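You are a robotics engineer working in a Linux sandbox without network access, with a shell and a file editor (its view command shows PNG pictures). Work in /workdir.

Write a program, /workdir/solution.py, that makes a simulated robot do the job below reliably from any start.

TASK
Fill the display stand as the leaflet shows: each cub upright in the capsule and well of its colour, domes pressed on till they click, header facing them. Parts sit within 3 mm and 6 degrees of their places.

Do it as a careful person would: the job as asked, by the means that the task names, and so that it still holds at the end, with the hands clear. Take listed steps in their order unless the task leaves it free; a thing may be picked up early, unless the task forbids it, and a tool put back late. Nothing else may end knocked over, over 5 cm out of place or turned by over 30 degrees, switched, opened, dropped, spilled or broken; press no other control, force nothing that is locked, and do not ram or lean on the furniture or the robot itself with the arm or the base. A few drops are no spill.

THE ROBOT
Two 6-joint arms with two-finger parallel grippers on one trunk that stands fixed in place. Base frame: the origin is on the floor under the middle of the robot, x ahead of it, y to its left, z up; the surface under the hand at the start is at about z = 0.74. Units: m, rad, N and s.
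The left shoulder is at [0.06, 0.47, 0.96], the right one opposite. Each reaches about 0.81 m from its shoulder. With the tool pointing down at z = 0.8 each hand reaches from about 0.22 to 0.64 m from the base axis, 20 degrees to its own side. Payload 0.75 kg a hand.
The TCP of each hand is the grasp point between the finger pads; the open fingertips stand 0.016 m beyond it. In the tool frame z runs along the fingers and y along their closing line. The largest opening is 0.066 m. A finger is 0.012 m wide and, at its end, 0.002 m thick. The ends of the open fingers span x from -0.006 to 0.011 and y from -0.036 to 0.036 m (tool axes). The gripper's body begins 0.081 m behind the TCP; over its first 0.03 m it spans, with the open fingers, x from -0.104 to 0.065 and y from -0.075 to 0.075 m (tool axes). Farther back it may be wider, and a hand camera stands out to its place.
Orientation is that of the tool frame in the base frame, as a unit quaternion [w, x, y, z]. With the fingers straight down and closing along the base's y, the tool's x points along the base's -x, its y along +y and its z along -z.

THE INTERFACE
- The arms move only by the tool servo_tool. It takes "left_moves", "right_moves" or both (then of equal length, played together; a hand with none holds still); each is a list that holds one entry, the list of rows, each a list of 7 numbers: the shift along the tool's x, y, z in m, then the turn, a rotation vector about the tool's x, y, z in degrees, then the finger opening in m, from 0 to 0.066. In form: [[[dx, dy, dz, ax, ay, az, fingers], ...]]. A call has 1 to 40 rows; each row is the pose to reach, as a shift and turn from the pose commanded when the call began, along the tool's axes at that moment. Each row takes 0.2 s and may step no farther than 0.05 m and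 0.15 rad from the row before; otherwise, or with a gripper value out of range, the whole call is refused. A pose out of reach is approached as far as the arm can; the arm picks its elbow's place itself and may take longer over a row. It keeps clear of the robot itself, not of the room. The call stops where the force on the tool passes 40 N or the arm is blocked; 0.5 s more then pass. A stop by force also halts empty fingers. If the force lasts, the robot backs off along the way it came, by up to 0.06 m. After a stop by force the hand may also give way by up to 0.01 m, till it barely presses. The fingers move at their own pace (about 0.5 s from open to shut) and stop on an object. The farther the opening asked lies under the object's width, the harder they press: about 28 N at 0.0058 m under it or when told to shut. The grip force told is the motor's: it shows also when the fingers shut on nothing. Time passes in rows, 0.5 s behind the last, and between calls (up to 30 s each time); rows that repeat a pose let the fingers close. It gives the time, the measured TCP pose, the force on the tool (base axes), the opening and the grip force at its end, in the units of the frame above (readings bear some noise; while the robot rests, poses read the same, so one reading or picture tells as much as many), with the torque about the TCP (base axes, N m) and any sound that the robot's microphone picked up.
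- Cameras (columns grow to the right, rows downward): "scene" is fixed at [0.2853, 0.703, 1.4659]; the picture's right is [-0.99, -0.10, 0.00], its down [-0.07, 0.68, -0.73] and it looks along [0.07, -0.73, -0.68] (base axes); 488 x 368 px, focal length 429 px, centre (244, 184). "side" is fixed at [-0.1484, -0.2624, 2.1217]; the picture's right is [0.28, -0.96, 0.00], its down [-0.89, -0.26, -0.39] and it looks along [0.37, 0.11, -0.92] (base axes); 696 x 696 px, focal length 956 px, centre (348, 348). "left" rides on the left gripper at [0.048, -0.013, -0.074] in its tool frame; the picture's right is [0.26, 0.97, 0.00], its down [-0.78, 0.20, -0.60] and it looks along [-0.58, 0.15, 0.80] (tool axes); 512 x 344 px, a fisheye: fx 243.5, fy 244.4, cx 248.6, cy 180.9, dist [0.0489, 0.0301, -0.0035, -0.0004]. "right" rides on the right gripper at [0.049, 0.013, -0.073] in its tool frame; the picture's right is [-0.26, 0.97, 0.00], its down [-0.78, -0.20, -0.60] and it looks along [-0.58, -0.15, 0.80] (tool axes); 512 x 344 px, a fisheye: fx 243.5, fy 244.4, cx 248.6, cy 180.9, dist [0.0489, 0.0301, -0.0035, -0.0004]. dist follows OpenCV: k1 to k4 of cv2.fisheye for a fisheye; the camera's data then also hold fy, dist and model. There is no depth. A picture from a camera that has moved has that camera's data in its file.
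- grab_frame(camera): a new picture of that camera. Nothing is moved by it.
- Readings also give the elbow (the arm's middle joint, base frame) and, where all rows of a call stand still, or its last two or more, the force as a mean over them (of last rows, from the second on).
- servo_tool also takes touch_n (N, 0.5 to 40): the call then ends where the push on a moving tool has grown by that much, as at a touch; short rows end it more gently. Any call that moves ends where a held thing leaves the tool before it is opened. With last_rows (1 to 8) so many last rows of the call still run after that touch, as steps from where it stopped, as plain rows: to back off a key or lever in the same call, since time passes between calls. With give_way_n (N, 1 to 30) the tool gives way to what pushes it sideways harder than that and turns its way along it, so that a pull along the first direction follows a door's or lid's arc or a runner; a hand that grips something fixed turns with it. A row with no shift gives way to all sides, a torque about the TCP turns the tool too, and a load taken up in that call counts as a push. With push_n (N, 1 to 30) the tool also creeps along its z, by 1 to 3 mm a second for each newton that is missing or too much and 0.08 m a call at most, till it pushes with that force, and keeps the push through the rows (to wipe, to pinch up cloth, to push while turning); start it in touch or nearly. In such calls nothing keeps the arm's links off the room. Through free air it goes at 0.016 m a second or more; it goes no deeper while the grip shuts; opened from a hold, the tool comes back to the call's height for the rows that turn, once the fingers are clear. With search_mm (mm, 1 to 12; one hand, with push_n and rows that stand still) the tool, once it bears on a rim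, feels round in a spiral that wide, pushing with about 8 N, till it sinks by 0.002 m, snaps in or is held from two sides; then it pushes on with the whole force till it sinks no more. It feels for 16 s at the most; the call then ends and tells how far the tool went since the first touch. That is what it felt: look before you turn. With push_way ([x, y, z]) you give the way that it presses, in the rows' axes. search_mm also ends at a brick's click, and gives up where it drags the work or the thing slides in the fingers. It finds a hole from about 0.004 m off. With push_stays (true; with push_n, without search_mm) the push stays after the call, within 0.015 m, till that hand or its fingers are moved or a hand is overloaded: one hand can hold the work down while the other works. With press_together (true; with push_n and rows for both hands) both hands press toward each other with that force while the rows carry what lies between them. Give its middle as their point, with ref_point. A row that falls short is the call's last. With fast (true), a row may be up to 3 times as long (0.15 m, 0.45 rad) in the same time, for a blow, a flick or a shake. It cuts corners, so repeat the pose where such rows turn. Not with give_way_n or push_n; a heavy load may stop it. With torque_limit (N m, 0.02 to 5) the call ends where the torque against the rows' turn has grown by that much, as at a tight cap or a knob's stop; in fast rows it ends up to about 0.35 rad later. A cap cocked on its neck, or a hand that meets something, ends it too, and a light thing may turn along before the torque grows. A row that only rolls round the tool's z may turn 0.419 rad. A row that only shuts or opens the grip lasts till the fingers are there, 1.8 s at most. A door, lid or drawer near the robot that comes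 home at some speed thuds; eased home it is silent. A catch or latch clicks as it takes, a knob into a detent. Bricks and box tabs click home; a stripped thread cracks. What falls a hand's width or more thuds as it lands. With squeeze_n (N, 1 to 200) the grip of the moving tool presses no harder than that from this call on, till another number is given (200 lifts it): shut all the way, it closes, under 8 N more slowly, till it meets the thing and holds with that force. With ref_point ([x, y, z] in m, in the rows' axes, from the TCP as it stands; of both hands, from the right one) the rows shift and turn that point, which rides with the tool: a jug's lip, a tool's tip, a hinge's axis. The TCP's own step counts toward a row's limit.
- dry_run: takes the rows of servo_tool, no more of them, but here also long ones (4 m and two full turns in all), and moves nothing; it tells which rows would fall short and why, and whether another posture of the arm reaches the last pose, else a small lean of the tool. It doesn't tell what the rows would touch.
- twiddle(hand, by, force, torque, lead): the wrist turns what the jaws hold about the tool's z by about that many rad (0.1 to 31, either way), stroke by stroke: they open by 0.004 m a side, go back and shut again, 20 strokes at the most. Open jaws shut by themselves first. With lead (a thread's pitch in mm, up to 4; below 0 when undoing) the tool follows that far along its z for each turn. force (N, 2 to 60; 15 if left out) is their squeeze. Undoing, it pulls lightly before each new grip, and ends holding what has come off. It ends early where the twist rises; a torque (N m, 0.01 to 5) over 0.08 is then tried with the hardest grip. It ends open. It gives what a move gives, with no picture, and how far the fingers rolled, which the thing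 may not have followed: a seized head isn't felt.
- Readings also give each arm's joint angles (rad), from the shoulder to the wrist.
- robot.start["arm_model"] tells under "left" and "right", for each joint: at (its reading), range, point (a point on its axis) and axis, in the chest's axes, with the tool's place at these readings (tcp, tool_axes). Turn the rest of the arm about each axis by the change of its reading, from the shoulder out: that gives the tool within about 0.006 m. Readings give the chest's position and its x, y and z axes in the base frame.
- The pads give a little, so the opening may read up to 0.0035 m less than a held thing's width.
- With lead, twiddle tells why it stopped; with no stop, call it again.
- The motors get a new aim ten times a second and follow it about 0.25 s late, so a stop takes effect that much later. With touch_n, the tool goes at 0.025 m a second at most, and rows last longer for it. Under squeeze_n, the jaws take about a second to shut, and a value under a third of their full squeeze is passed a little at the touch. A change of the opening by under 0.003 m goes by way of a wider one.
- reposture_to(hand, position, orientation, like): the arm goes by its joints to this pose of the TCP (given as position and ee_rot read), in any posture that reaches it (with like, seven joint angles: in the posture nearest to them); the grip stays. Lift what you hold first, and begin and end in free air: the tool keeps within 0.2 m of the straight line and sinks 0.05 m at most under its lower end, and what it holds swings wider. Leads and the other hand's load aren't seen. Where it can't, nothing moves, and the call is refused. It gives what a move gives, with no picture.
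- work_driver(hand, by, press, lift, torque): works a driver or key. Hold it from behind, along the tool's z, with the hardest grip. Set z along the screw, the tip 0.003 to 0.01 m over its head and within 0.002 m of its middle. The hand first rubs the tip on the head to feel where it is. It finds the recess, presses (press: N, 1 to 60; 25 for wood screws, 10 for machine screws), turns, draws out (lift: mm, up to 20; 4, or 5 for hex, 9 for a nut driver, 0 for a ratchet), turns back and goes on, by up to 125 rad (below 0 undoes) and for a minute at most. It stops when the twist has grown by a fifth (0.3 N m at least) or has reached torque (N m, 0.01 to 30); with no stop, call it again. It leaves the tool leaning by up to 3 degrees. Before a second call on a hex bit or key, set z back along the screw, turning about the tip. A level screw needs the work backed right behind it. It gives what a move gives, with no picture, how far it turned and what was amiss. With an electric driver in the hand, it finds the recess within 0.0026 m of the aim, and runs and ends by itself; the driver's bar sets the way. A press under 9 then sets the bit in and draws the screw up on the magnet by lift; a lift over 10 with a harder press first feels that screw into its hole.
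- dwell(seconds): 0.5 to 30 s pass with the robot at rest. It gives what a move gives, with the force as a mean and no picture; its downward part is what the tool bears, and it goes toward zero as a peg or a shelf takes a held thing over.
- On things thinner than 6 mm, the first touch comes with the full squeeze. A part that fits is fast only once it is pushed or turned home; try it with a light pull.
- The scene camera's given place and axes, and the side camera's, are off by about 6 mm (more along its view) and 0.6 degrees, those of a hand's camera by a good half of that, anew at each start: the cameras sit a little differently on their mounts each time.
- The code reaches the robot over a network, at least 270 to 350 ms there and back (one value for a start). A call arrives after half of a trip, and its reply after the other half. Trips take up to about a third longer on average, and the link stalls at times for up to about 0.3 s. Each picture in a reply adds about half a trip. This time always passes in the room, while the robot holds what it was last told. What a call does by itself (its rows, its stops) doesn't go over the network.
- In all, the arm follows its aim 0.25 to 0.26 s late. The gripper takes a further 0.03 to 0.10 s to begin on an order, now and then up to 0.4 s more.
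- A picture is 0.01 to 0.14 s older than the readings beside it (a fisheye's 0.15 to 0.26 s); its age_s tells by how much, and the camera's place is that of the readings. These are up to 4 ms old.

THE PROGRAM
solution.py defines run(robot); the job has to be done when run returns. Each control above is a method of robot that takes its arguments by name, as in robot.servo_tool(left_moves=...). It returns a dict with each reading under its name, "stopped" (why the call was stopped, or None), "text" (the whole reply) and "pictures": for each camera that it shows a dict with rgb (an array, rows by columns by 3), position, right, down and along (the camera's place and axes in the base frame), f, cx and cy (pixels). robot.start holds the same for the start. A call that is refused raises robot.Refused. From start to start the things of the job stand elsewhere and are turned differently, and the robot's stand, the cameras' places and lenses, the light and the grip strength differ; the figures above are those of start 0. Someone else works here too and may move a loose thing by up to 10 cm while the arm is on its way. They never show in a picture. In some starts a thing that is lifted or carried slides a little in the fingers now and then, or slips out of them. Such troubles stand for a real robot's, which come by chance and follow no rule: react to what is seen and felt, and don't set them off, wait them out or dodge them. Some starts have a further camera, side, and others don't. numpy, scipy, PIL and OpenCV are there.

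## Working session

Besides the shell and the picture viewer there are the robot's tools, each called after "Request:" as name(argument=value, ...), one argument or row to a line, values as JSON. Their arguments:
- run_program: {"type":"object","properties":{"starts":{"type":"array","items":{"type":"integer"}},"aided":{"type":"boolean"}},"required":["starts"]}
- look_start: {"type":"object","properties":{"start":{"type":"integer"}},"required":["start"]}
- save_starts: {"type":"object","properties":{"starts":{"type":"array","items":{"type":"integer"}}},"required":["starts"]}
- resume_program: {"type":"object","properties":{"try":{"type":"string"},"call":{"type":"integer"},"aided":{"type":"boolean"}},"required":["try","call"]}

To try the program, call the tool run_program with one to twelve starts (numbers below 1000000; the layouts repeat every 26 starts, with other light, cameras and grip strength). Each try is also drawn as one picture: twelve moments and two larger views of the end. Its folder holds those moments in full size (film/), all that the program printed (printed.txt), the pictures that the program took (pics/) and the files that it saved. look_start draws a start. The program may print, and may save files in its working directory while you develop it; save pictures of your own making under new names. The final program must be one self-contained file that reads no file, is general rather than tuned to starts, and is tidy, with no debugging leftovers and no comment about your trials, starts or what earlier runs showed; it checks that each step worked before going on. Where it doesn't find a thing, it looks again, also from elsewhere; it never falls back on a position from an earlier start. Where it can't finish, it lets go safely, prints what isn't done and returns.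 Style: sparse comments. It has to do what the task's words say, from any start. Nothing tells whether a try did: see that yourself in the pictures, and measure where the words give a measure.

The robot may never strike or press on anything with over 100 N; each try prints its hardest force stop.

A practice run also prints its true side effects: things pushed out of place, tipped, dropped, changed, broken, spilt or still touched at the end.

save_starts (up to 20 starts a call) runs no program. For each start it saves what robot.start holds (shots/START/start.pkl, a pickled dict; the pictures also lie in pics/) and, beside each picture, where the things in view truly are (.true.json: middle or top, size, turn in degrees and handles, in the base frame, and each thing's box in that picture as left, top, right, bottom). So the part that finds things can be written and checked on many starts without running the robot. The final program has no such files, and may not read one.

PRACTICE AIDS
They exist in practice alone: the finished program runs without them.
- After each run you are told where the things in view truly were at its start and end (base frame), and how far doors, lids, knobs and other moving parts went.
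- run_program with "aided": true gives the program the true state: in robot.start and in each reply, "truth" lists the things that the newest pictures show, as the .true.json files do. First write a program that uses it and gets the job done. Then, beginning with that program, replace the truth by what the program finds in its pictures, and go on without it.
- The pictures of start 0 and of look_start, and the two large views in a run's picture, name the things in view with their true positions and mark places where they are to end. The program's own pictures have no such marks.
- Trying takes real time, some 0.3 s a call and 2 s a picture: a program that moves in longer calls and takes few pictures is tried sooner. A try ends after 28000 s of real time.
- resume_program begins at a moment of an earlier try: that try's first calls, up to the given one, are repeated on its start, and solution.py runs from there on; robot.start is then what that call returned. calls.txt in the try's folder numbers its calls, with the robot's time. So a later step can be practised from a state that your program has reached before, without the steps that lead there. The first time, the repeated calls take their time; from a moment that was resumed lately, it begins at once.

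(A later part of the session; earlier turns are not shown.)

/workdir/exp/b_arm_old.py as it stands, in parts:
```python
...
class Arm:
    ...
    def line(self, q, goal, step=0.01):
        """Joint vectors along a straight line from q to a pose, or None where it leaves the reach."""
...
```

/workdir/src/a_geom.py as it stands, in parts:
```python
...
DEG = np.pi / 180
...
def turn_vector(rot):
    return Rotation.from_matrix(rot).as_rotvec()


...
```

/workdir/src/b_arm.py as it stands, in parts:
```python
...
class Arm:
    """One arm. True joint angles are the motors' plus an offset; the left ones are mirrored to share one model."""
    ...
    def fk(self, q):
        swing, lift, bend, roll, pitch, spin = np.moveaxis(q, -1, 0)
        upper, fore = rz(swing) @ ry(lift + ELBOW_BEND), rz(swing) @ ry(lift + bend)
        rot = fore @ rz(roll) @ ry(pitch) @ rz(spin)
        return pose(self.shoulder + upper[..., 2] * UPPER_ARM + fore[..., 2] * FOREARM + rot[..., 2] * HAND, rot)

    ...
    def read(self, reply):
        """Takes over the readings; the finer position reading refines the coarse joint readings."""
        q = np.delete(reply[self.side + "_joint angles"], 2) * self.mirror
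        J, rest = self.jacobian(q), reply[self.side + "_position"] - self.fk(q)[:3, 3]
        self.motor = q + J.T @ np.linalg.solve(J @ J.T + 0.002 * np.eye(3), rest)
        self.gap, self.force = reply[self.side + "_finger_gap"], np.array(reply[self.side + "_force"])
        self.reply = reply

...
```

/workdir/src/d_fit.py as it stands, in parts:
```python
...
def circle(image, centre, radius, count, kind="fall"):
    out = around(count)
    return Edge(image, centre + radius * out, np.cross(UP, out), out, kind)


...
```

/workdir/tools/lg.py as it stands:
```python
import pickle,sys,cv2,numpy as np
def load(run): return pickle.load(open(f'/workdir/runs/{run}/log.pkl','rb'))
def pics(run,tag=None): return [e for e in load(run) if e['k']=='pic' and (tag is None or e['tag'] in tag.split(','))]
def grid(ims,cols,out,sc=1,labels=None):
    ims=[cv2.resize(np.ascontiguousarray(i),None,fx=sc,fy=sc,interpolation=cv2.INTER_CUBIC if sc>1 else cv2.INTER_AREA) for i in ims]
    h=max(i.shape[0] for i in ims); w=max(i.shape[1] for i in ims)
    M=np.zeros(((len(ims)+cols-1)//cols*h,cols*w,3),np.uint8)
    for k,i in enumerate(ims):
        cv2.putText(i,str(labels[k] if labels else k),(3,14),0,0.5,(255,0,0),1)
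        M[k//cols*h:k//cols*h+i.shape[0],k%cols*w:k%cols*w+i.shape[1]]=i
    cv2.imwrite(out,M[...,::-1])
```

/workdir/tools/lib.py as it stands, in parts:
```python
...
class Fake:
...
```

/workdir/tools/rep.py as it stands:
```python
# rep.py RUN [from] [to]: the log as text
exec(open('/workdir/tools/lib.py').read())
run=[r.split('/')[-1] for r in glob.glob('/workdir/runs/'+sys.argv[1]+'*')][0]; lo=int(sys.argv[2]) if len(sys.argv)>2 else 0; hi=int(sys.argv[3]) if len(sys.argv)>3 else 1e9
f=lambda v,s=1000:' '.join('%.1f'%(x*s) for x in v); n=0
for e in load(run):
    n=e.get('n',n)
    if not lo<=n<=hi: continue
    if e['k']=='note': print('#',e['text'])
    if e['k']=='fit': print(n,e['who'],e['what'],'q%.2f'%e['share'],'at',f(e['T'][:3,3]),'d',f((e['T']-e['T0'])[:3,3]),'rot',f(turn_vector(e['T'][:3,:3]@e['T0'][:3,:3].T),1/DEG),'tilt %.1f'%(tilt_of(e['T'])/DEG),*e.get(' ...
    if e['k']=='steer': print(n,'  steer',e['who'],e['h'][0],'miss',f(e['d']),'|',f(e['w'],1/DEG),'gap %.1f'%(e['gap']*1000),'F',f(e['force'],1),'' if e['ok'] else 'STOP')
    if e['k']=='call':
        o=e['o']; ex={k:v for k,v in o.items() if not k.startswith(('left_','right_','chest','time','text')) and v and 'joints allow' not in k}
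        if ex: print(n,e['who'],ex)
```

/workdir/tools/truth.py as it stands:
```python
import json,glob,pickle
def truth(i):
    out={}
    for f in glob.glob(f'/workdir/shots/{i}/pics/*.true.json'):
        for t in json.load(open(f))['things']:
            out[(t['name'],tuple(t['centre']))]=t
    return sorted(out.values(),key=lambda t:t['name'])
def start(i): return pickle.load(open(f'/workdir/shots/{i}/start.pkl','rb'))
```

```bash
cd /workdir; export OMP_NUM_THREADS=1; python tools/rep.py 016_start24 40 300 | cut -c1-125
```

```text
# 15 [array([ 0.1, -0.4, -0. , -0.9,  0.7,  3.6]), array([-0.4, -0.2,  0.1,  0.2,  1. , -0.5])] [-0.0014 -0.001 ]
42 see_loose insert q1.00 at 301.1 23.4 742.3 d 1.4 -0.0 2.3 rot 0.2 0.2 -0.1 tilt 0.3
43   steer pick r miss -1.1 0.7 0.2 | 0.8 -0.0 0.4 gap 66.0 F -6.0 -10.3 3.3 
44 see_loose insert q0.96 at 301.2 23.2 742.5 d 0.0 -0.1 0.2 rot 0.0 -0.2 0.0 tilt 0.2
45   steer pick r miss -0.8 -0.4 0.1 | 0.7 -0.2 0.4 gap 66.0 F -5.8 -9.6 3.5 
48   steer pick r miss 2.0 4.3 4.5 | 1.1 -0.6 0.4 gap 53.0 F -0.6 -1.0 -6.6 
49 see_held insert q0.90 at 300.5 20.9 783.2 d 1.6 2.3 0.2 rot 0.6 -0.0 0.3 tilt 0.6
51 see_held insert q0.91 at 423.4 -6.0 793.2 d -0.3 0.0 -0.0 rot 0.0 -0.1 -0.1 tilt 0.4
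51 see_display stand q0.97 at 438.2 -6.8 740.2 d 1.6 -1.8 0.2 rot 0.0 -0.1 -0.3 tilt 0.1
52   steer put r miss 1.9 -3.0 -0.1 | -0.0 -0.7 0.5 gap 53.0 F -6.8 -5.2 2.5 
53 see_held insert q0.91 at 425.0 -4.2 760.1 d 0.1 -0.2 -0.3 rot -0.0 -0.0 0.1 tilt 0.6
53 see_display stand q1.00 at 437.8 -5.6 741.2 d -0.4 1.2 1.0 rot 0.0 -0.1 0.1 tilt 0.2
54   steer put r miss 0.3 0.2 -0.5 | -0.8 -0.1 0.2 gap 53.0 F 7.4 9.8 6.4 
55 see_held insert q0.91 at 426.4 -6.0 749.7 d 0.1 -0.3 0.0 rot -0.6 -0.1 0.0 tilt 0.3
55 see_display stand q1.00 at 437.6 -4.3 742.1 d -0.2 1.3 0.9 rot 0.1 0.0 -0.0 tilt 0.2
58   steer put r miss 1.0 3.5 9.5 | 0.0 0.6 -0.1 gap 61.2 F 8.4 9.6 -4.7 
61 see_loose pink cup q1.00 at 454.9 -199.5 745.2 d -2.1 -1.5 5.2 rot -0.1 -0.0 0.0 tilt 0.1
62   steer pick r miss 3.3 1.4 10.4 | 0.5 -0.6 0.1 gap 64.2 F 1.4 1.9 3.0 
63 see_loose pink cup q1.00 at 455.2 -199.6 743.7 d 0.3 -0.2 -1.4 rot -0.2 -0.2 0.0 tilt 0.3
64   steer pick r miss 0.5 0.7 1.1 | 0.6 -1.5 -0.6 gap 64.2 F -8.3 -3.9 2.7 
67   steer pick r miss 0.4 -0.3 0.3 | -0.3 0.2 -0.1 gap 46.8 F 1.4 0.6 -5.3 
68 see_held pink cup q0.98 at 455.5 -199.6 788.4 d 0.6 -0.4 -0.1 rot -0.0 -0.1 0.0 tilt 0.4
70 see_held pink cup q1.00 at 426.2 62.8 800.2 d 0.6 2.2 0.5 rot -0.1 -0.0 0.0 tilt 0.5
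70 see_display stand q0.94 at 437.0 -5.4 743.2 d -0.7 -1.1 1.1 rot 0.1 -0.7 0.1 tilt 0.9
71   steer put r miss -0.4 1.1 0.8 | -0.2 -0.2 0.2 gap 45.9 F 0.3 -0.1 3.2 
72 see_held pink cup q1.00 at 423.9 60.9 768.3 d -0.1 -0.3 -0.2 rot -0.1 -0.0 0.0 tilt 0.7
72 see_display stand q0.95 at 437.0 -5.6 742.6 d 0.0 -0.2 -0.6 rot -0.1 0.3 -0.0 tilt 0.6
73   steer put r miss 0.4 0.3 -1.1 | -0.3 0.2 0.2 gap 45.9 F -0.8 -1.6 4.4 
74 see_held pink cup q0.85 at 424.3 61.9 759.0 d 0.9 0.0 1.3 rot -0.0 0.1 -0.0 tilt 0.7
74 see_display stand q0.95 at 437.1 -5.7 742.5 d 0.1 -0.1 -0.2 rot -0.0 0.0 -0.0 tilt 0.5
77   steer put r miss 1.1 1.0 6.0 | 0.4 0.4 -0.2 gap 53.8 F 0.1 -1.9 -5.8 
80 see_loose blue cup q0.73 at 326.7 -165.7 738.4 d -2.3 -2.7 -1.6 rot 0.5 0.6 0.0 tilt 0.8
81   steer pick r miss -0.0 0.2 2.5 | -0.0 0.4 -0.1 gap 63.9 F 1.4 0.9 3.2 
82 see_loose blue cup q0.58 at 327.2 -165.7 739.1 d 0.4 0.0 0.7 rot -0.2 -0.3 -0.0 tilt 0.4
83   steer pick r miss 0.2 0.9 -0.4 | -0.3 0.1 -0.2 gap 63.9 F 1.4 2.2 3.8 
86   steer pick r miss -0.6 2.8 1.4 | -0.5 -0.1 0.3 gap 46.3 F 2.9 4.9 -5.9 
87 see_held blue cup q0.78 at 326.9 -167.5 784.1 d -0.7 0.7 1.3 rot -0.2 -0.1 -0.0 tilt 0.7
89 see_held blue cup q0.79 at 423.3 -4.9 800.2 d 0.9 0.2 -0.9 rot 0.0 0.3 -0.0 tilt 0.3
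89 see_display stand q0.95 at 436.3 -5.4 741.5 d -0.9 0.3 -0.9 rot 0.2 0.7 0.0 tilt 0.3
90   steer put r miss -1.0 -1.3 -1.8 | 0.5 -0.5 0.3 gap 45.9 F -7.1 -6.4 2.8 
91 see_held blue cup q0.65 at 425.9 -4.4 769.5 d 0.1 0.3 0.1 rot -0.1 0.2 0.0 tilt 0.9
91 see_display stand q0.95 at 436.2 -5.5 741.5 d -0.1 -0.1 -0.0 rot 0.0 -0.1 0.1 tilt 0.2
92   steer put r miss 0.1 -0.1 0.7 | -0.4 -0.1 0.6 gap 45.9 F 2.0 4.0 4.0 
93 see_held blue cup q0.73 at 421.7 -10.4 758.3 d -3.2 -4.9 3.5 rot 0.2 -0.1 -0.0 tilt 0.9
93 see_display stand q0.82 at 436.8 -5.8 740.9 d 0.5 -0.3 -0.6 rot 0.2 -0.2 0.2 tilt 0.5
96   steer put r miss 1.1 2.2 4.9 | 0.5 -0.1 -0.3 gap 53.9 F 0.7 1.3 -6.1 
99 see_loose yellow cup q0.82 at 294.1 -286.0 741.1 d -2.9 -2.0 1.1 rot -0.1 -0.6 0.0 tilt 0.6
100   steer pick r miss 1.8 2.7 3.6 | 0.5 -0.7 -0.4 gap 63.8 F -1.1 1.5 2.6 
101 see_loose yellow cup q0.72 at 293.6 -285.8 739.1 d -0.5 0.2 -2.1 rot -0.2 -0.4 -0.0 tilt 1.1
102   steer pick r miss -0.7 -1.2 -0.6 | 0.6 -1.3 -0.4 gap 63.8 F -5.1 -5.3 3.9 
105   steer pick r miss -0.9 2.2 -0.8 | 0.5 0.4 -0.7 gap 46.5 F -0.2 -1.2 -6.3 
106 see_held yellow cup q0.93 at 294.6 -286.7 785.4 d -0.1 1.6 0.5 rot -0.0 0.0 0.0 tilt 1.6
108 see_held yellow cup q0.78 at 428.9 -77.0 798.9 d 0.8 -0.0 -0.8 rot -0.0 0.0 0.0 tilt 0.4
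108 see_display stand q0.67 at 436.5 -5.7 742.2 d -0.3 0.1 1.3 rot 0.2 -0.8 -0.4 tilt 1.2
109   steer put r miss -1.0 0.6 1.4 | 0.3 0.1 -0.2 gap 46.5 F 1.7 -0.4 3.0 
110 see_held yellow cup q0.83 at 427.9 -75.1 766.2 d -0.1 -0.2 0.2 rot 0.0 -0.2 -0.0 tilt 1.3
110 see_display stand q0.55 at 436.2 -5.7 741.8 d -0.3 0.0 -0.4 rot -0.2 0.3 0.1 tilt 0.8
111   steer put r miss 0.2 0.0 -0.6 | 0.2 1.1 -0.1 gap 46.5 F 2.1 0.6 4.2 
112 see_held yellow cup q0.82 at 426.8 -73.8 755.1 d -0.4 0.5 -0.6 rot 0.1 -0.1 0.0 tilt 1.9
112 see_display stand q0.54 at 436.1 -6.5 740.5 d -0.1 -0.8 -1.4 rot -1.0 0.0 0.1 tilt 0.8
115   steer put r miss 1.2 1.3 3.2 | -0.4 0.5 0.2 gap 54.6 F 7.5 6.5 -5.0 
119 see_loose pink cub q1.00 at 546.3 -29.8 743.7 d -1.7 -3.8 3.7 rot 0.1 -0.0 -0.9 tilt 0.1
120   steer pick r miss 0.9 1.0 0.3 | 0.3 0.1 0.2 gap 41.6 F 2.3 3.1 4.0 
121 see_loose pink cub q1.00 at 546.0 -29.9 742.6 d -0.3 -0.0 -1.1 rot 0.2 0.1 0.6 tilt 0.3
122   steer pick r miss 1.3 2.0 1.7 | 0.6 0.1 1.2 gap 41.6 F 1.4 0.8 1.9 
125   steer pick r miss 0.4 1.5 3.8 | -0.4 0.9 0.1 gap 23.9 F 13.4 11.6 -5.7 
126 see_held pink cub q0.98 at 547.1 -31.1 784.1 d 1.0 0.1 0.2 rot 0.1 -0.2 -0.3 tilt 1.3
128 see_held pink cub q0.98 at 313.7 41.3 788.0 d -0.4 -0.3 -0.5 rot 0.1 -0.0 -0.2 tilt 0.4
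129   steer put r miss 0.8 1.9 9.1 | 0.3 -0.4 0.4 gap 23.9 F 2.0 1.4 7.0 
130 see_held pink cub q0.98 at 309.4 38.3 743.4 d 0.4 0.4 0.5 rot 0.1 -0.1 0.1 tilt 0.4
131   steer put r miss -0.9 -1.8 -3.2 | 0.1 -0.5 -0.0 gap 23.9 F -6.1 -11.4 10.5 
132 see_held pink cub q0.98 at 310.5 41.7 743.2 d -0.1 0.0 -0.0 rot 0.0 -0.0 0.1 tilt 0.5
135   steer put r miss 1.4 3.0 10.7 | 0.9 -0.4 0.2 gap 31.5 F 2.3 1.1 -5.2 
139 see_loose pink cub q0.95 at 307.6 40.6 743.2 d -2.9 -1.1 -0.1 rot 0.3 -1.2 -0.5 tilt 0.8
140   steer pick l miss -0.2 -2.4 0.7 | -0.3 -0.2 -0.5 gap 41.8 F 1.6 -0.7 3.8 
141 see_loose pink cub q0.91 at 307.9 40.7 742.0 d 0.2 0.1 -1.2 rot 0.1 0.0 0.1 tilt 0.8
142   steer pick l miss 0.6 -2.2 0.9 | -0.2 -0.1 -0.4 gap 41.8 F 0.9 -0.6 4.1 
145   steer pick l miss 2.5 -0.7 4.0 | 0.7 0.1 0.3 gap 19.7 F 2.9 -4.2 -6.4 
146 see_held pink cub q0.91 at 305.1 43.5 781.4 d -0.4 2.5 -1.7 rot 0.4 -0.0 0.5 tilt 0.9
148 see_held pink cub q0.71 at 420.1 59.4 804.4 d 0.2 -0.3 0.4 rot 0.2 0.2 -0.5 tilt 0.6
148 see_display stand q0.65 at 435.6 -8.9 742.4 d -0.5 -2.4 1.9 rot 0.4 -0.4 0.0 tilt 1.0
149   steer put l miss -2.6 0.8 -0.9 | -0.4 -0.4 0.1 gap 19.7 F -4.4 5.8 2.5 
150 see_held pink cub q0.79 at 423.8 58.8 773.0 d -0.4 0.6 0.1 rot 0.3 0.2 -0.2 tilt 0.7
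150 see_display stand q0.69 at 435.2 -5.6 743.0 d -0.3 3.3 0.6 rot 0.3 0.1 0.1 tilt 0.9
151   steer put l miss 0.7 -0.7 0.6 | -0.2 -0.3 0.3 gap 19.7 F 10.9 -11.2 0.1 
152 see_held pink cub q0.77 at 420.9 61.2 762.4 d 0.5 -1.6 2.0 rot -0.1 0.1 -0.2 tilt 0.5
152 see_display stand q0.68 at 435.2 -5.5 742.6 d -0.0 0.1 -0.4 rot -0.2 -0.5 -0.1 tilt 1.4
155   steer put l miss 3.9 -3.5 11.4 | -0.3 -0.2 0.1 gap 27.5 F 3.8 -5.2 -5.4 
158 see_loose blue cub q1.00 at 295.3 339.7 741.0 d -1.7 -1.3 1.0 rot -0.1 0.2 -0.7 tilt 0.3
159   steer pick l miss 3.1 0.2 4.0 | 0.2 -0.6 0.0 gap 41.6 F 0.7 -1.0 4.6 
160 see_loose blue cub q1.00 at 295.0 339.9 740.6 d -0.3 0.2 -0.3 rot 0.1 0.1 -0.3 tilt 0.4
161   steer pick l miss -3.0 0.8 -1.2 | 0.2 -1.0 -0.2 gap 41.6 F -6.1 -0.3 4.2 
164   steer pick l miss 3.7 -1.5 -0.6 | -0.1 0.8 -0.2 gap 19.7 F 6.4 -1.3 -4.7 
165 see_held blue cub q1.00 at 294.5 342.0 785.9 d 2.7 0.6 -0.2 rot 0.0 -0.2 1.0 tilt 0.7
167 see_held blue cub q0.85 at 426.5 -3.4 806.2 d 0.5 -0.3 -0.0 rot -0.0 -0.1 -0.3 tilt 1.3
167 see_display stand q0.57 at 435.3 -5.3 742.0 d 0.1 0.2 -0.6 rot -0.8 0.0 -0.1 tilt 1.6
168   steer put l miss 0.6 0.7 0.3 | -0.1 0.3 0.0 gap 19.7 F 1.6 -0.5 3.0 
169 see_held blue cub q0.75 at 422.8 -5.4 769.7 d -0.5 0.6 -1.7 rot -0.0 0.1 0.5 tilt 1.7
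169 see_display stand q0.60 at 435.1 -5.5 742.5 d -0.2 -0.2 0.5 rot 0.3 0.0 0.0 tilt 1.4
170   steer put l miss 2.2 1.3 -0.0 | 0.9 -0.1 -0.2 gap 19.7 F 1.2 -1.5 4.0 
171 see_held blue cub q0.85 at 421.1 -7.5 758.4 d -0.1 0.0 -2.0 rot -0.1 -0.2 0.4 tilt 2.1
171 see_display stand q0.56 at 435.0 -5.4 742.0 d -0.1 0.1 -0.5 rot 0.1 0.1 -0.0 tilt 1.2
174   steer put l miss 0.4 -0.8 3.6 | 0.5 0.5 -0.6 gap 27.6 F 7.5 -6.5 -4.7 
177 see_loose yellow cub q0.85 at 543.5 112.0 741.6 d -1.5 -3.0 1.6 rot -0.1 -0.1 -0.5 tilt 0.1
178   steer pick l miss -0.4 1.6 -0.9 | -0.0 -0.9 0.0 gap 42.5 F 0.7 -1.0 3.2 
179 see_loose yellow cub q0.82 at 544.1 111.9 741.5 d 0.6 -0.1 -0.2 rot 0.2 -0.1 1.1 tilt 0.2
180   steer pick l miss 0.7 0.1 1.2 | 0.0 -1.1 1.1 gap 42.5 F -1.5 -0.8 4.2 
183   steer pick l miss 1.0 -1.4 4.3 | 0.4 0.6 -0.5 gap 19.8 F 14.6 -11.2 -5.0 
184 see_held yellow cub q0.86 at 543.0 112.1 781.9 d -0.6 -1.0 -0.3 rot -0.1 0.2 -0.4 tilt 0.8
186 see_held yellow cub q0.85 at 314.1 -1.5 790.0 d -0.1 0.3 -0.2 rot -0.2 0.3 0.3 tilt 0.6
187   steer put l miss -1.4 -2.1 12.2 | -1.8 -0.6 -0.1 gap 19.8 F -3.5 10.1 4.8 
188 see_held yellow cub q0.84 at 311.3 2.9 740.0 d 0.3 -0.3 0.1 rot -0.0 0.2 -0.4 tilt 2.0
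189   steer put l miss -0.8 0.2 -0.1 | -1.5 -0.5 0.3 gap 19.8 F -0.7 4.2 4.8 
190 see_held yellow cub q0.79 at 310.0 0.8 740.0 d -0.4 0.1 -0.1 rot -0.1 0.2 -0.3 tilt 1.6
193   steer put l miss 0.9 -1.2 3.8 | -0.2 0.0 0.4 gap 27.8 F 0.2 0.0 -6.4 
198 see_loose yellow cub q0.88 at 309.2 1.3 740.2 d -0.7 0.5 0.1 rot -1.3 -1.0 -0.6 tilt 0.3
199   steer pick r miss -2.3 1.1 0.4 | -0.2 -0.1 0.1 gap 41.9 F -5.4 -12.5 2.7 
200 see_loose yellow cub q0.87 at 308.8 1.3 740.2 d -0.4 -0.1 0.1 rot -0.2 0.4 -0.2 tilt 0.1
201   steer pick r miss -0.2 -1.9 -1.2 | -0.5 0.4 -0.2 gap 41.9 F -4.1 -9.4 3.5 
204   steer pick r miss 0.6 1.7 3.4 | -0.5 0.2 0.0 gap 19.6 F 6.2 12.7 -4.2 
205 see_held yellow cub q0.89 at 307.8 0.8 782.4 d -0.6 0.9 0.6 rot 0.2 0.2 -0.1 tilt 0.6
208 see_held yellow cub q0.82 at 424.3 -70.9 807.1 d -0.4 -1.5 -1.3 rot -0.4 -0.1 -0.0 tilt 1.4
208 see_display stand q0.64 at 437.1 -3.3 742.4 d 2.1 2.1 0.4 rot 0.7 1.1 -0.2 tilt 0.3
209   steer put r miss 5.1 2.8 12.3 | 1.6 -1.8 -0.4 gap 19.6 F -11.3 -11.2 6.7 
210 see_held yellow cub q0.85 at 421.6 -75.3 759.4 d 0.2 0.1 -0.4 rot -0.2 -0.0 -0.1 tilt 2.2
210 see_display stand q0.50 at 437.5 -4.8 742.0 d 0.4 -1.5 -0.4 rot -0.4 0.3 -0.1 tilt 0.2
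211   steer put r miss 1.9 -1.1 0.7 | 1.2 -1.4 -0.5 gap 19.6 F -11.6 -11.2 6.0 
212 see_held yellow cub q0.79 at 425.2 -72.9 759.8 d -0.0 -0.3 0.4 rot -0.2 -0.0 -0.2 tilt 2.2
212 see_display stand q0.60 at 437.4 -5.6 742.1 d -0.1 -0.8 0.1 rot 0.3 -0.5 0.1 tilt 0.4
215   steer put r miss 1.3 4.4 8.8 | 0.2 0.2 0.0 gap 27.6 F 11.5 12.7 -3.1 
218 see_loose dome q1.00 at 372.2 -355.5 746.3 d -3.8 -1.5 2.3 rot -0.0 -0.0 -0.0 tilt 0.0
219   steer pick r miss 1.4 -0.3 2.9 | 0.1 -0.1 0.1 gap 63.7 F 1.4 0.5 4.3 
220 see_loose dome q1.00 at 372.4 -355.3 746.9 d 0.2 0.1 0.5 rot 0.0 0.0 -0.0 tilt 0.0
221   steer pick r miss -0.5 0.0 -0.5 | 0.4 -0.6 0.2 gap 63.7 F -9.0 -2.4 3.1 
224   steer pick r miss -1.4 1.0 -1.2 | 0.0 0.6 -0.4 gap 47.9 F 2.0 0.8 -5.0 
225 see_held dome q0.96 at 373.8 -356.9 792.9 d -0.2 -0.4 -0.0 rot -0.0 -0.0 0.0 tilt 0.6
228 see_held dome q0.66 at 425.1 58.2 818.4 d -0.2 -1.0 -0.2 rot 0.0 -0.0 -0.0 tilt 0.2
228 see_display stand q0.75 at 437.1 -5.0 742.1 d -0.3 0.6 0.0 rot -0.4 -0.2 0.1 tilt 0.5
229   steer put r miss -1.7 1.7 -0.7 | 0.5 -0.1 0.1 gap 47.7 F -5.9 -8.6 2.6 
230 see_held dome q0.44 at 421.5 64.8 785.9 d -3.9 3.9 -1.6 rot -0.0 -0.0 0.0 tilt 0.8
230 see_display stand q0.59 at 437.2 -5.3 742.2 d 0.1 -0.2 0.0 rot -0.0 -0.2 -0.1 tilt 0.7
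231   steer put r miss 2.1 -3.3 -1.4 | 0.3 -0.1 -0.9 gap 47.7 F -5.7 -5.4 3.0 
232 see_held dome q0.48 at 424.8 68.1 775.4 d 3.2 2.4 -0.7 rot 0.0 0.0 0.0 tilt 0.8
232 see_display stand q0.62 at 437.6 -5.3 742.4 d 0.4 -0.0 0.3 rot 0.0 0.9 0.1 tilt 0.3
235   steer put r miss 3.4 3.6 9.4 | 0.9 -0.9 -0.0 gap 55.4 F -1.0 0.0 -6.1 
239 see_loose dome q0.90 at 588.6 -109.7 739.0 d 1.6 -0.7 -1.0 rot 0.1 -0.2 -0.0 tilt 0.2
240   steer pick r miss 0.6 -1.2 1.1 | -0.2 0.0 -0.5 gap 64.6 F -0.2 1.8 3.1 
241 see_loose dome q0.78 at 588.6 -109.6 740.6 d -0.0 0.1 1.5 rot 0.2 0.1 0.0 tilt 0.3
242   steer pick r miss 1.1 -0.1 -0.6 | 0.1 -0.1 -0.6 gap 64.6 F -4.0 -1.8 5.8 
245   steer pick r miss 1.3 2.3 7.0 | -0.0 0.4 0.1 gap 48.8 F 16.8 10.9 -4.8 
246 see_held dome q0.65 at 588.6 -110.8 778.9 d 1.3 1.1 0.4 rot 0.1 -0.2 0.0 tilt 0.7
248 see_held dome q0.85 at 425.2 -11.8 811.9 d -1.9 -4.8 2.5 rot 0.1 -0.3 -0.0 tilt 1.1
248 see_display stand q0.73 at 436.8 -5.7 742.1 d -0.8 -0.4 -0.3 rot 0.7 1.1 0.3 tilt 1.5
249   steer put r miss 0.8 -1.1 0.8 | -0.7 0.6 0.8 gap 48.8 F 0.4 2.0 3.1 
250 see_held dome q0.73 at 425.4 -5.1 786.3 d -0.5 -0.0 -0.2 rot 0.2 0.0 -0.0 tilt 1.7
250 see_display stand q0.62 at 437.3 -6.1 741.5 d 0.4 -0.4 -0.6 rot 0.1 -0.6 0.1 tilt 1.0
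251   steer put r miss 0.3 -0.7 -1.7 | -1.0 0.1 0.4 gap 48.8 F -0.6 2.1 4.7 
252 see_held dome q0.86 at 426.2 -4.7 776.1 d -0.1 1.0 -0.2 rot -0.0 -0.0 0.0 tilt 1.8
252 see_display stand q0.62 at 437.1 -6.1 741.0 d -0.1 -0.1 -0.5 rot 0.1 -0.3 0.1 tilt 0.8
255   steer put r miss 0.6 5.4 8.4 | 0.5 0.4 -0.6 gap 56.8 F 2.0 1.4 -4.9 
258 see_loose dome q1.00 at 486.5 -382.6 746.7 d -3.5 -2.6 2.7 rot -0.1 0.0 0.0 tilt 0.1
259   steer pick r miss 5.1 -1.5 12.2 | -0.1 -1.1 -0.0 gap 63.8 F 2.3 1.5 3.6 
260 see_loose dome q0.98 at 486.7 -382.7 746.8 d 0.3 -0.2 0.1 rot 0.2 -0.1 0.0 tilt 0.2
261   steer pick r miss 0.0 1.2 0.8 | 0.4 -2.0 0.4 gap 63.8 F -10.0 -1.2 1.8 
264   steer pick r miss 0.3 0.5 0.0 | 0.2 -0.1 0.0 gap 48.9 F -0.4 0.6 -5.8 
265 see_held dome q1.00 at 486.2 -383.6 792.3 d -0.1 -0.4 0.5 rot 0.1 -0.0 0.0 tilt 0.1
268 see_held dome q0.57 at 429.8 -77.3 816.8 d 0.3 -1.1 -2.0 rot -0.0 0.0 -0.0 tilt 1.2
268 see_display stand q0.68 at 437.0 -4.7 742.6 d -0.1 1.4 1.6 rot -1.5 -0.2 -0.5 tilt 0.6
269   steer put r miss -1.1 0.9 -0.4 | -0.1 0.9 -0.5 gap 48.9 F -0.4 -1.8 3.6 
270 see_held dome q0.73 at 429.3 -72.1 790.2 d 0.0 1.1 1.2 rot 0.0 -0.0 -0.0 tilt 0.8
270 see_display stand q0.61 at 437.2 -3.8 741.5 d 0.2 0.9 -1.1 rot -0.6 -0.1 -0.3 tilt 1.1
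271   steer put r miss -0.6 0.8 0.3 | -0.6 0.5 -0.6 gap 48.9 F -4.3 -6.0 3.9 
272 see_held dome q0.56 at 424.9 -71.6 773.3 d -3.5 -0.2 -2.7 rot 0.0 -0.0 0.0 tilt 0.9
272 see_display stand q0.58 at 438.1 -4.1 741.3 d 0.9 -0.3 -0.3 rot -0.3 0.1 -0.9 tilt 0.7
275   steer put r miss 1.3 4.4 5.4 | 0.2 0.7 -0.1 gap 57.0 F 11.9 12.7 -1.9 
```

```bash
cd /workdir; export OMP_NUM_THREADS=1; cat > v/fr.py <<'EOF'
exec(open('/workdir/tools/lib.py').read())
W,H=500,260; M=np.full((H*6,W*4,3),255,np.uint8)
for c,(run,h) in enumerate((('016_start24','right'),('016_start24','left'),('016_start2','right'),('016_start15','right'))):
    S=[e for e in load(run) if e['k']=='send' and e['h']==h and e['ok']]
    for j in range(6):
        for y in (-2,-1,0,1,2): cv2.line(M,(c*W,int(j*H+H/2-y*50)),(c*W+W-10,int(j*H+H/2-y*50)),(200,200,200) if y else (0,0,0))
        cv2.line(M,(c*W+W//2,j*H),(c*W+W//2,j*H+H-10),(0,0,0))
        for e in S:
            mv=(e['q']-e['q0'])[j]/DEG; lead=(e['c']-e['q'])[j]/DEG
            x=np.sign(mv)*np.log1p(abs(mv)/0.3)*42
            col=(255,0,0) if 'follow' in e['who'] else (0,150,0) if 'grip' in e['who'] else (0,0,255)
            cv2.circle(M,(int(c*W+W/2+np.clip(x,-240,240)),int(j*H+H/2-np.clip(lead*50,-125,125))),2,col,-1)
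cv2.imwrite('v/a.png',M[...,::-1])
EOF
python v/fr.py
```

```text
(no output)
```

View /workdir/v/a.png

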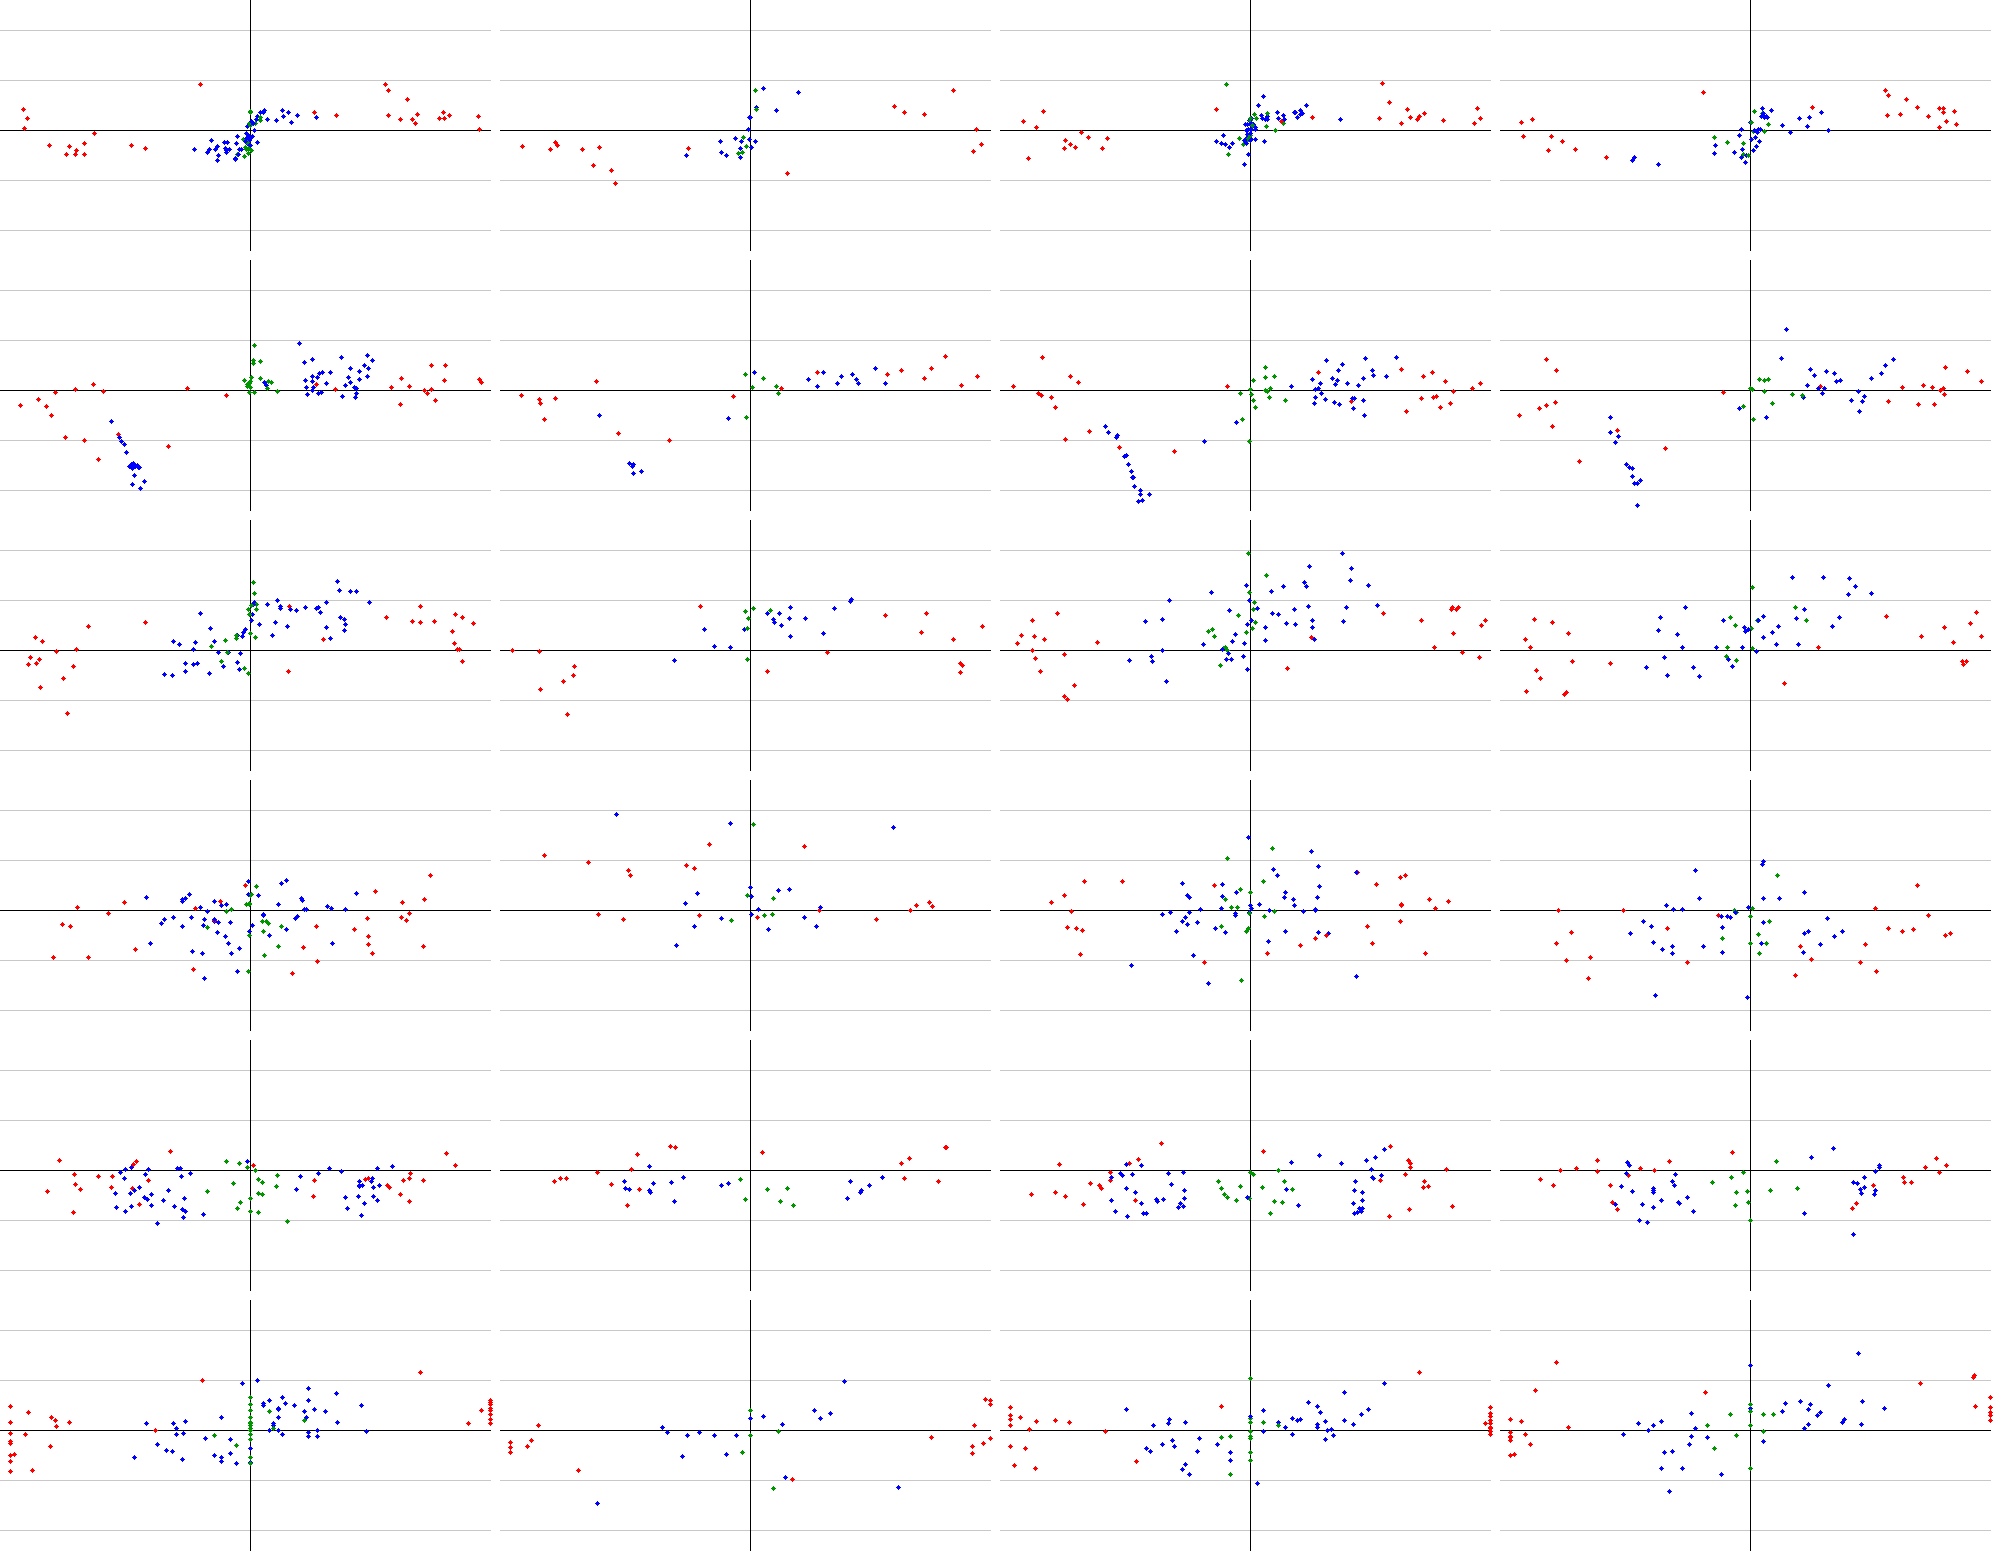

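```bash
cd /workdir; export OMP_NUM_THREADS=1; cat > v/fr2.py <<'EOF'
exec(open('/workdir/tools/lib.py').read())
def data(run,h):
    L=load(run); A=Arm(Fake(L[0]['start']),h); calls={e['n']:e for e in L if e['k']=='call'}; out=[]
    for e in L:
        if e['k']=='send' and e['h']==h and e['ok']:
            o=calls[e['n']]['o']; q=e['q']; T=A.fk(q)
            J=np.array([np.r_[(A.fk(q+1e-5*d)-T)[:3,3],turn_vector(A.fk(q+1e-5*d)[:3,:3]@T[:3,:3].T)] for d in np.eye(6)])/1e-5
            e['tau']=J@np.r_[o[h+'_force'],o[h+'_wrist_torque']]; e['A']=A; out.append(e)
    return out
if __name__=='__main__':
  W,H=400,260; M=np.full((H*6,W*4,3),255,np.uint8); sc=[2,3,3,.5,.5,.3]
  for c,(run,h) in enumerate((('016_start24','right'),('016_start24','left'),('016_start2','right'),('016_start15','right'))):
    S=data(run,h)
    for j in range(6):
        for y in (-2,-1,0,1,2): cv2.line(M,(c*W,int(j*H+H/2-y*50)),(c*W+W-10,int(j*H+H/2-y*50)),(200,200,200) if y else (0,0,0))
        cv2.line(M,(c*W+W//2,j*H),(c*W+W//2,j*H+H-10),(0,0,0))
        for e in S:
            mv=(e['q']-e['q0'])[j]/DEG; lead=(e['c']-e['q'])[j]/DEG; x=e['tau'][j]/sc[j]*150
            col=(160,160,160) if 'follow' in e['who'] else (255,0,0) if mv>0.2 else (0,0,255) if mv<-0.2 else (0,170,0)
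            cv2.circle(M,(int(c*W+W/2+np.clip(x,-190,190)),int(j*H+H/2-np.clip(lead*50,-125,125))),2,col,-1)
  cv2.imwrite('v/a.png',M[...,::-1])
EOF
python v/fr2.py
```

```text
(no output)
```

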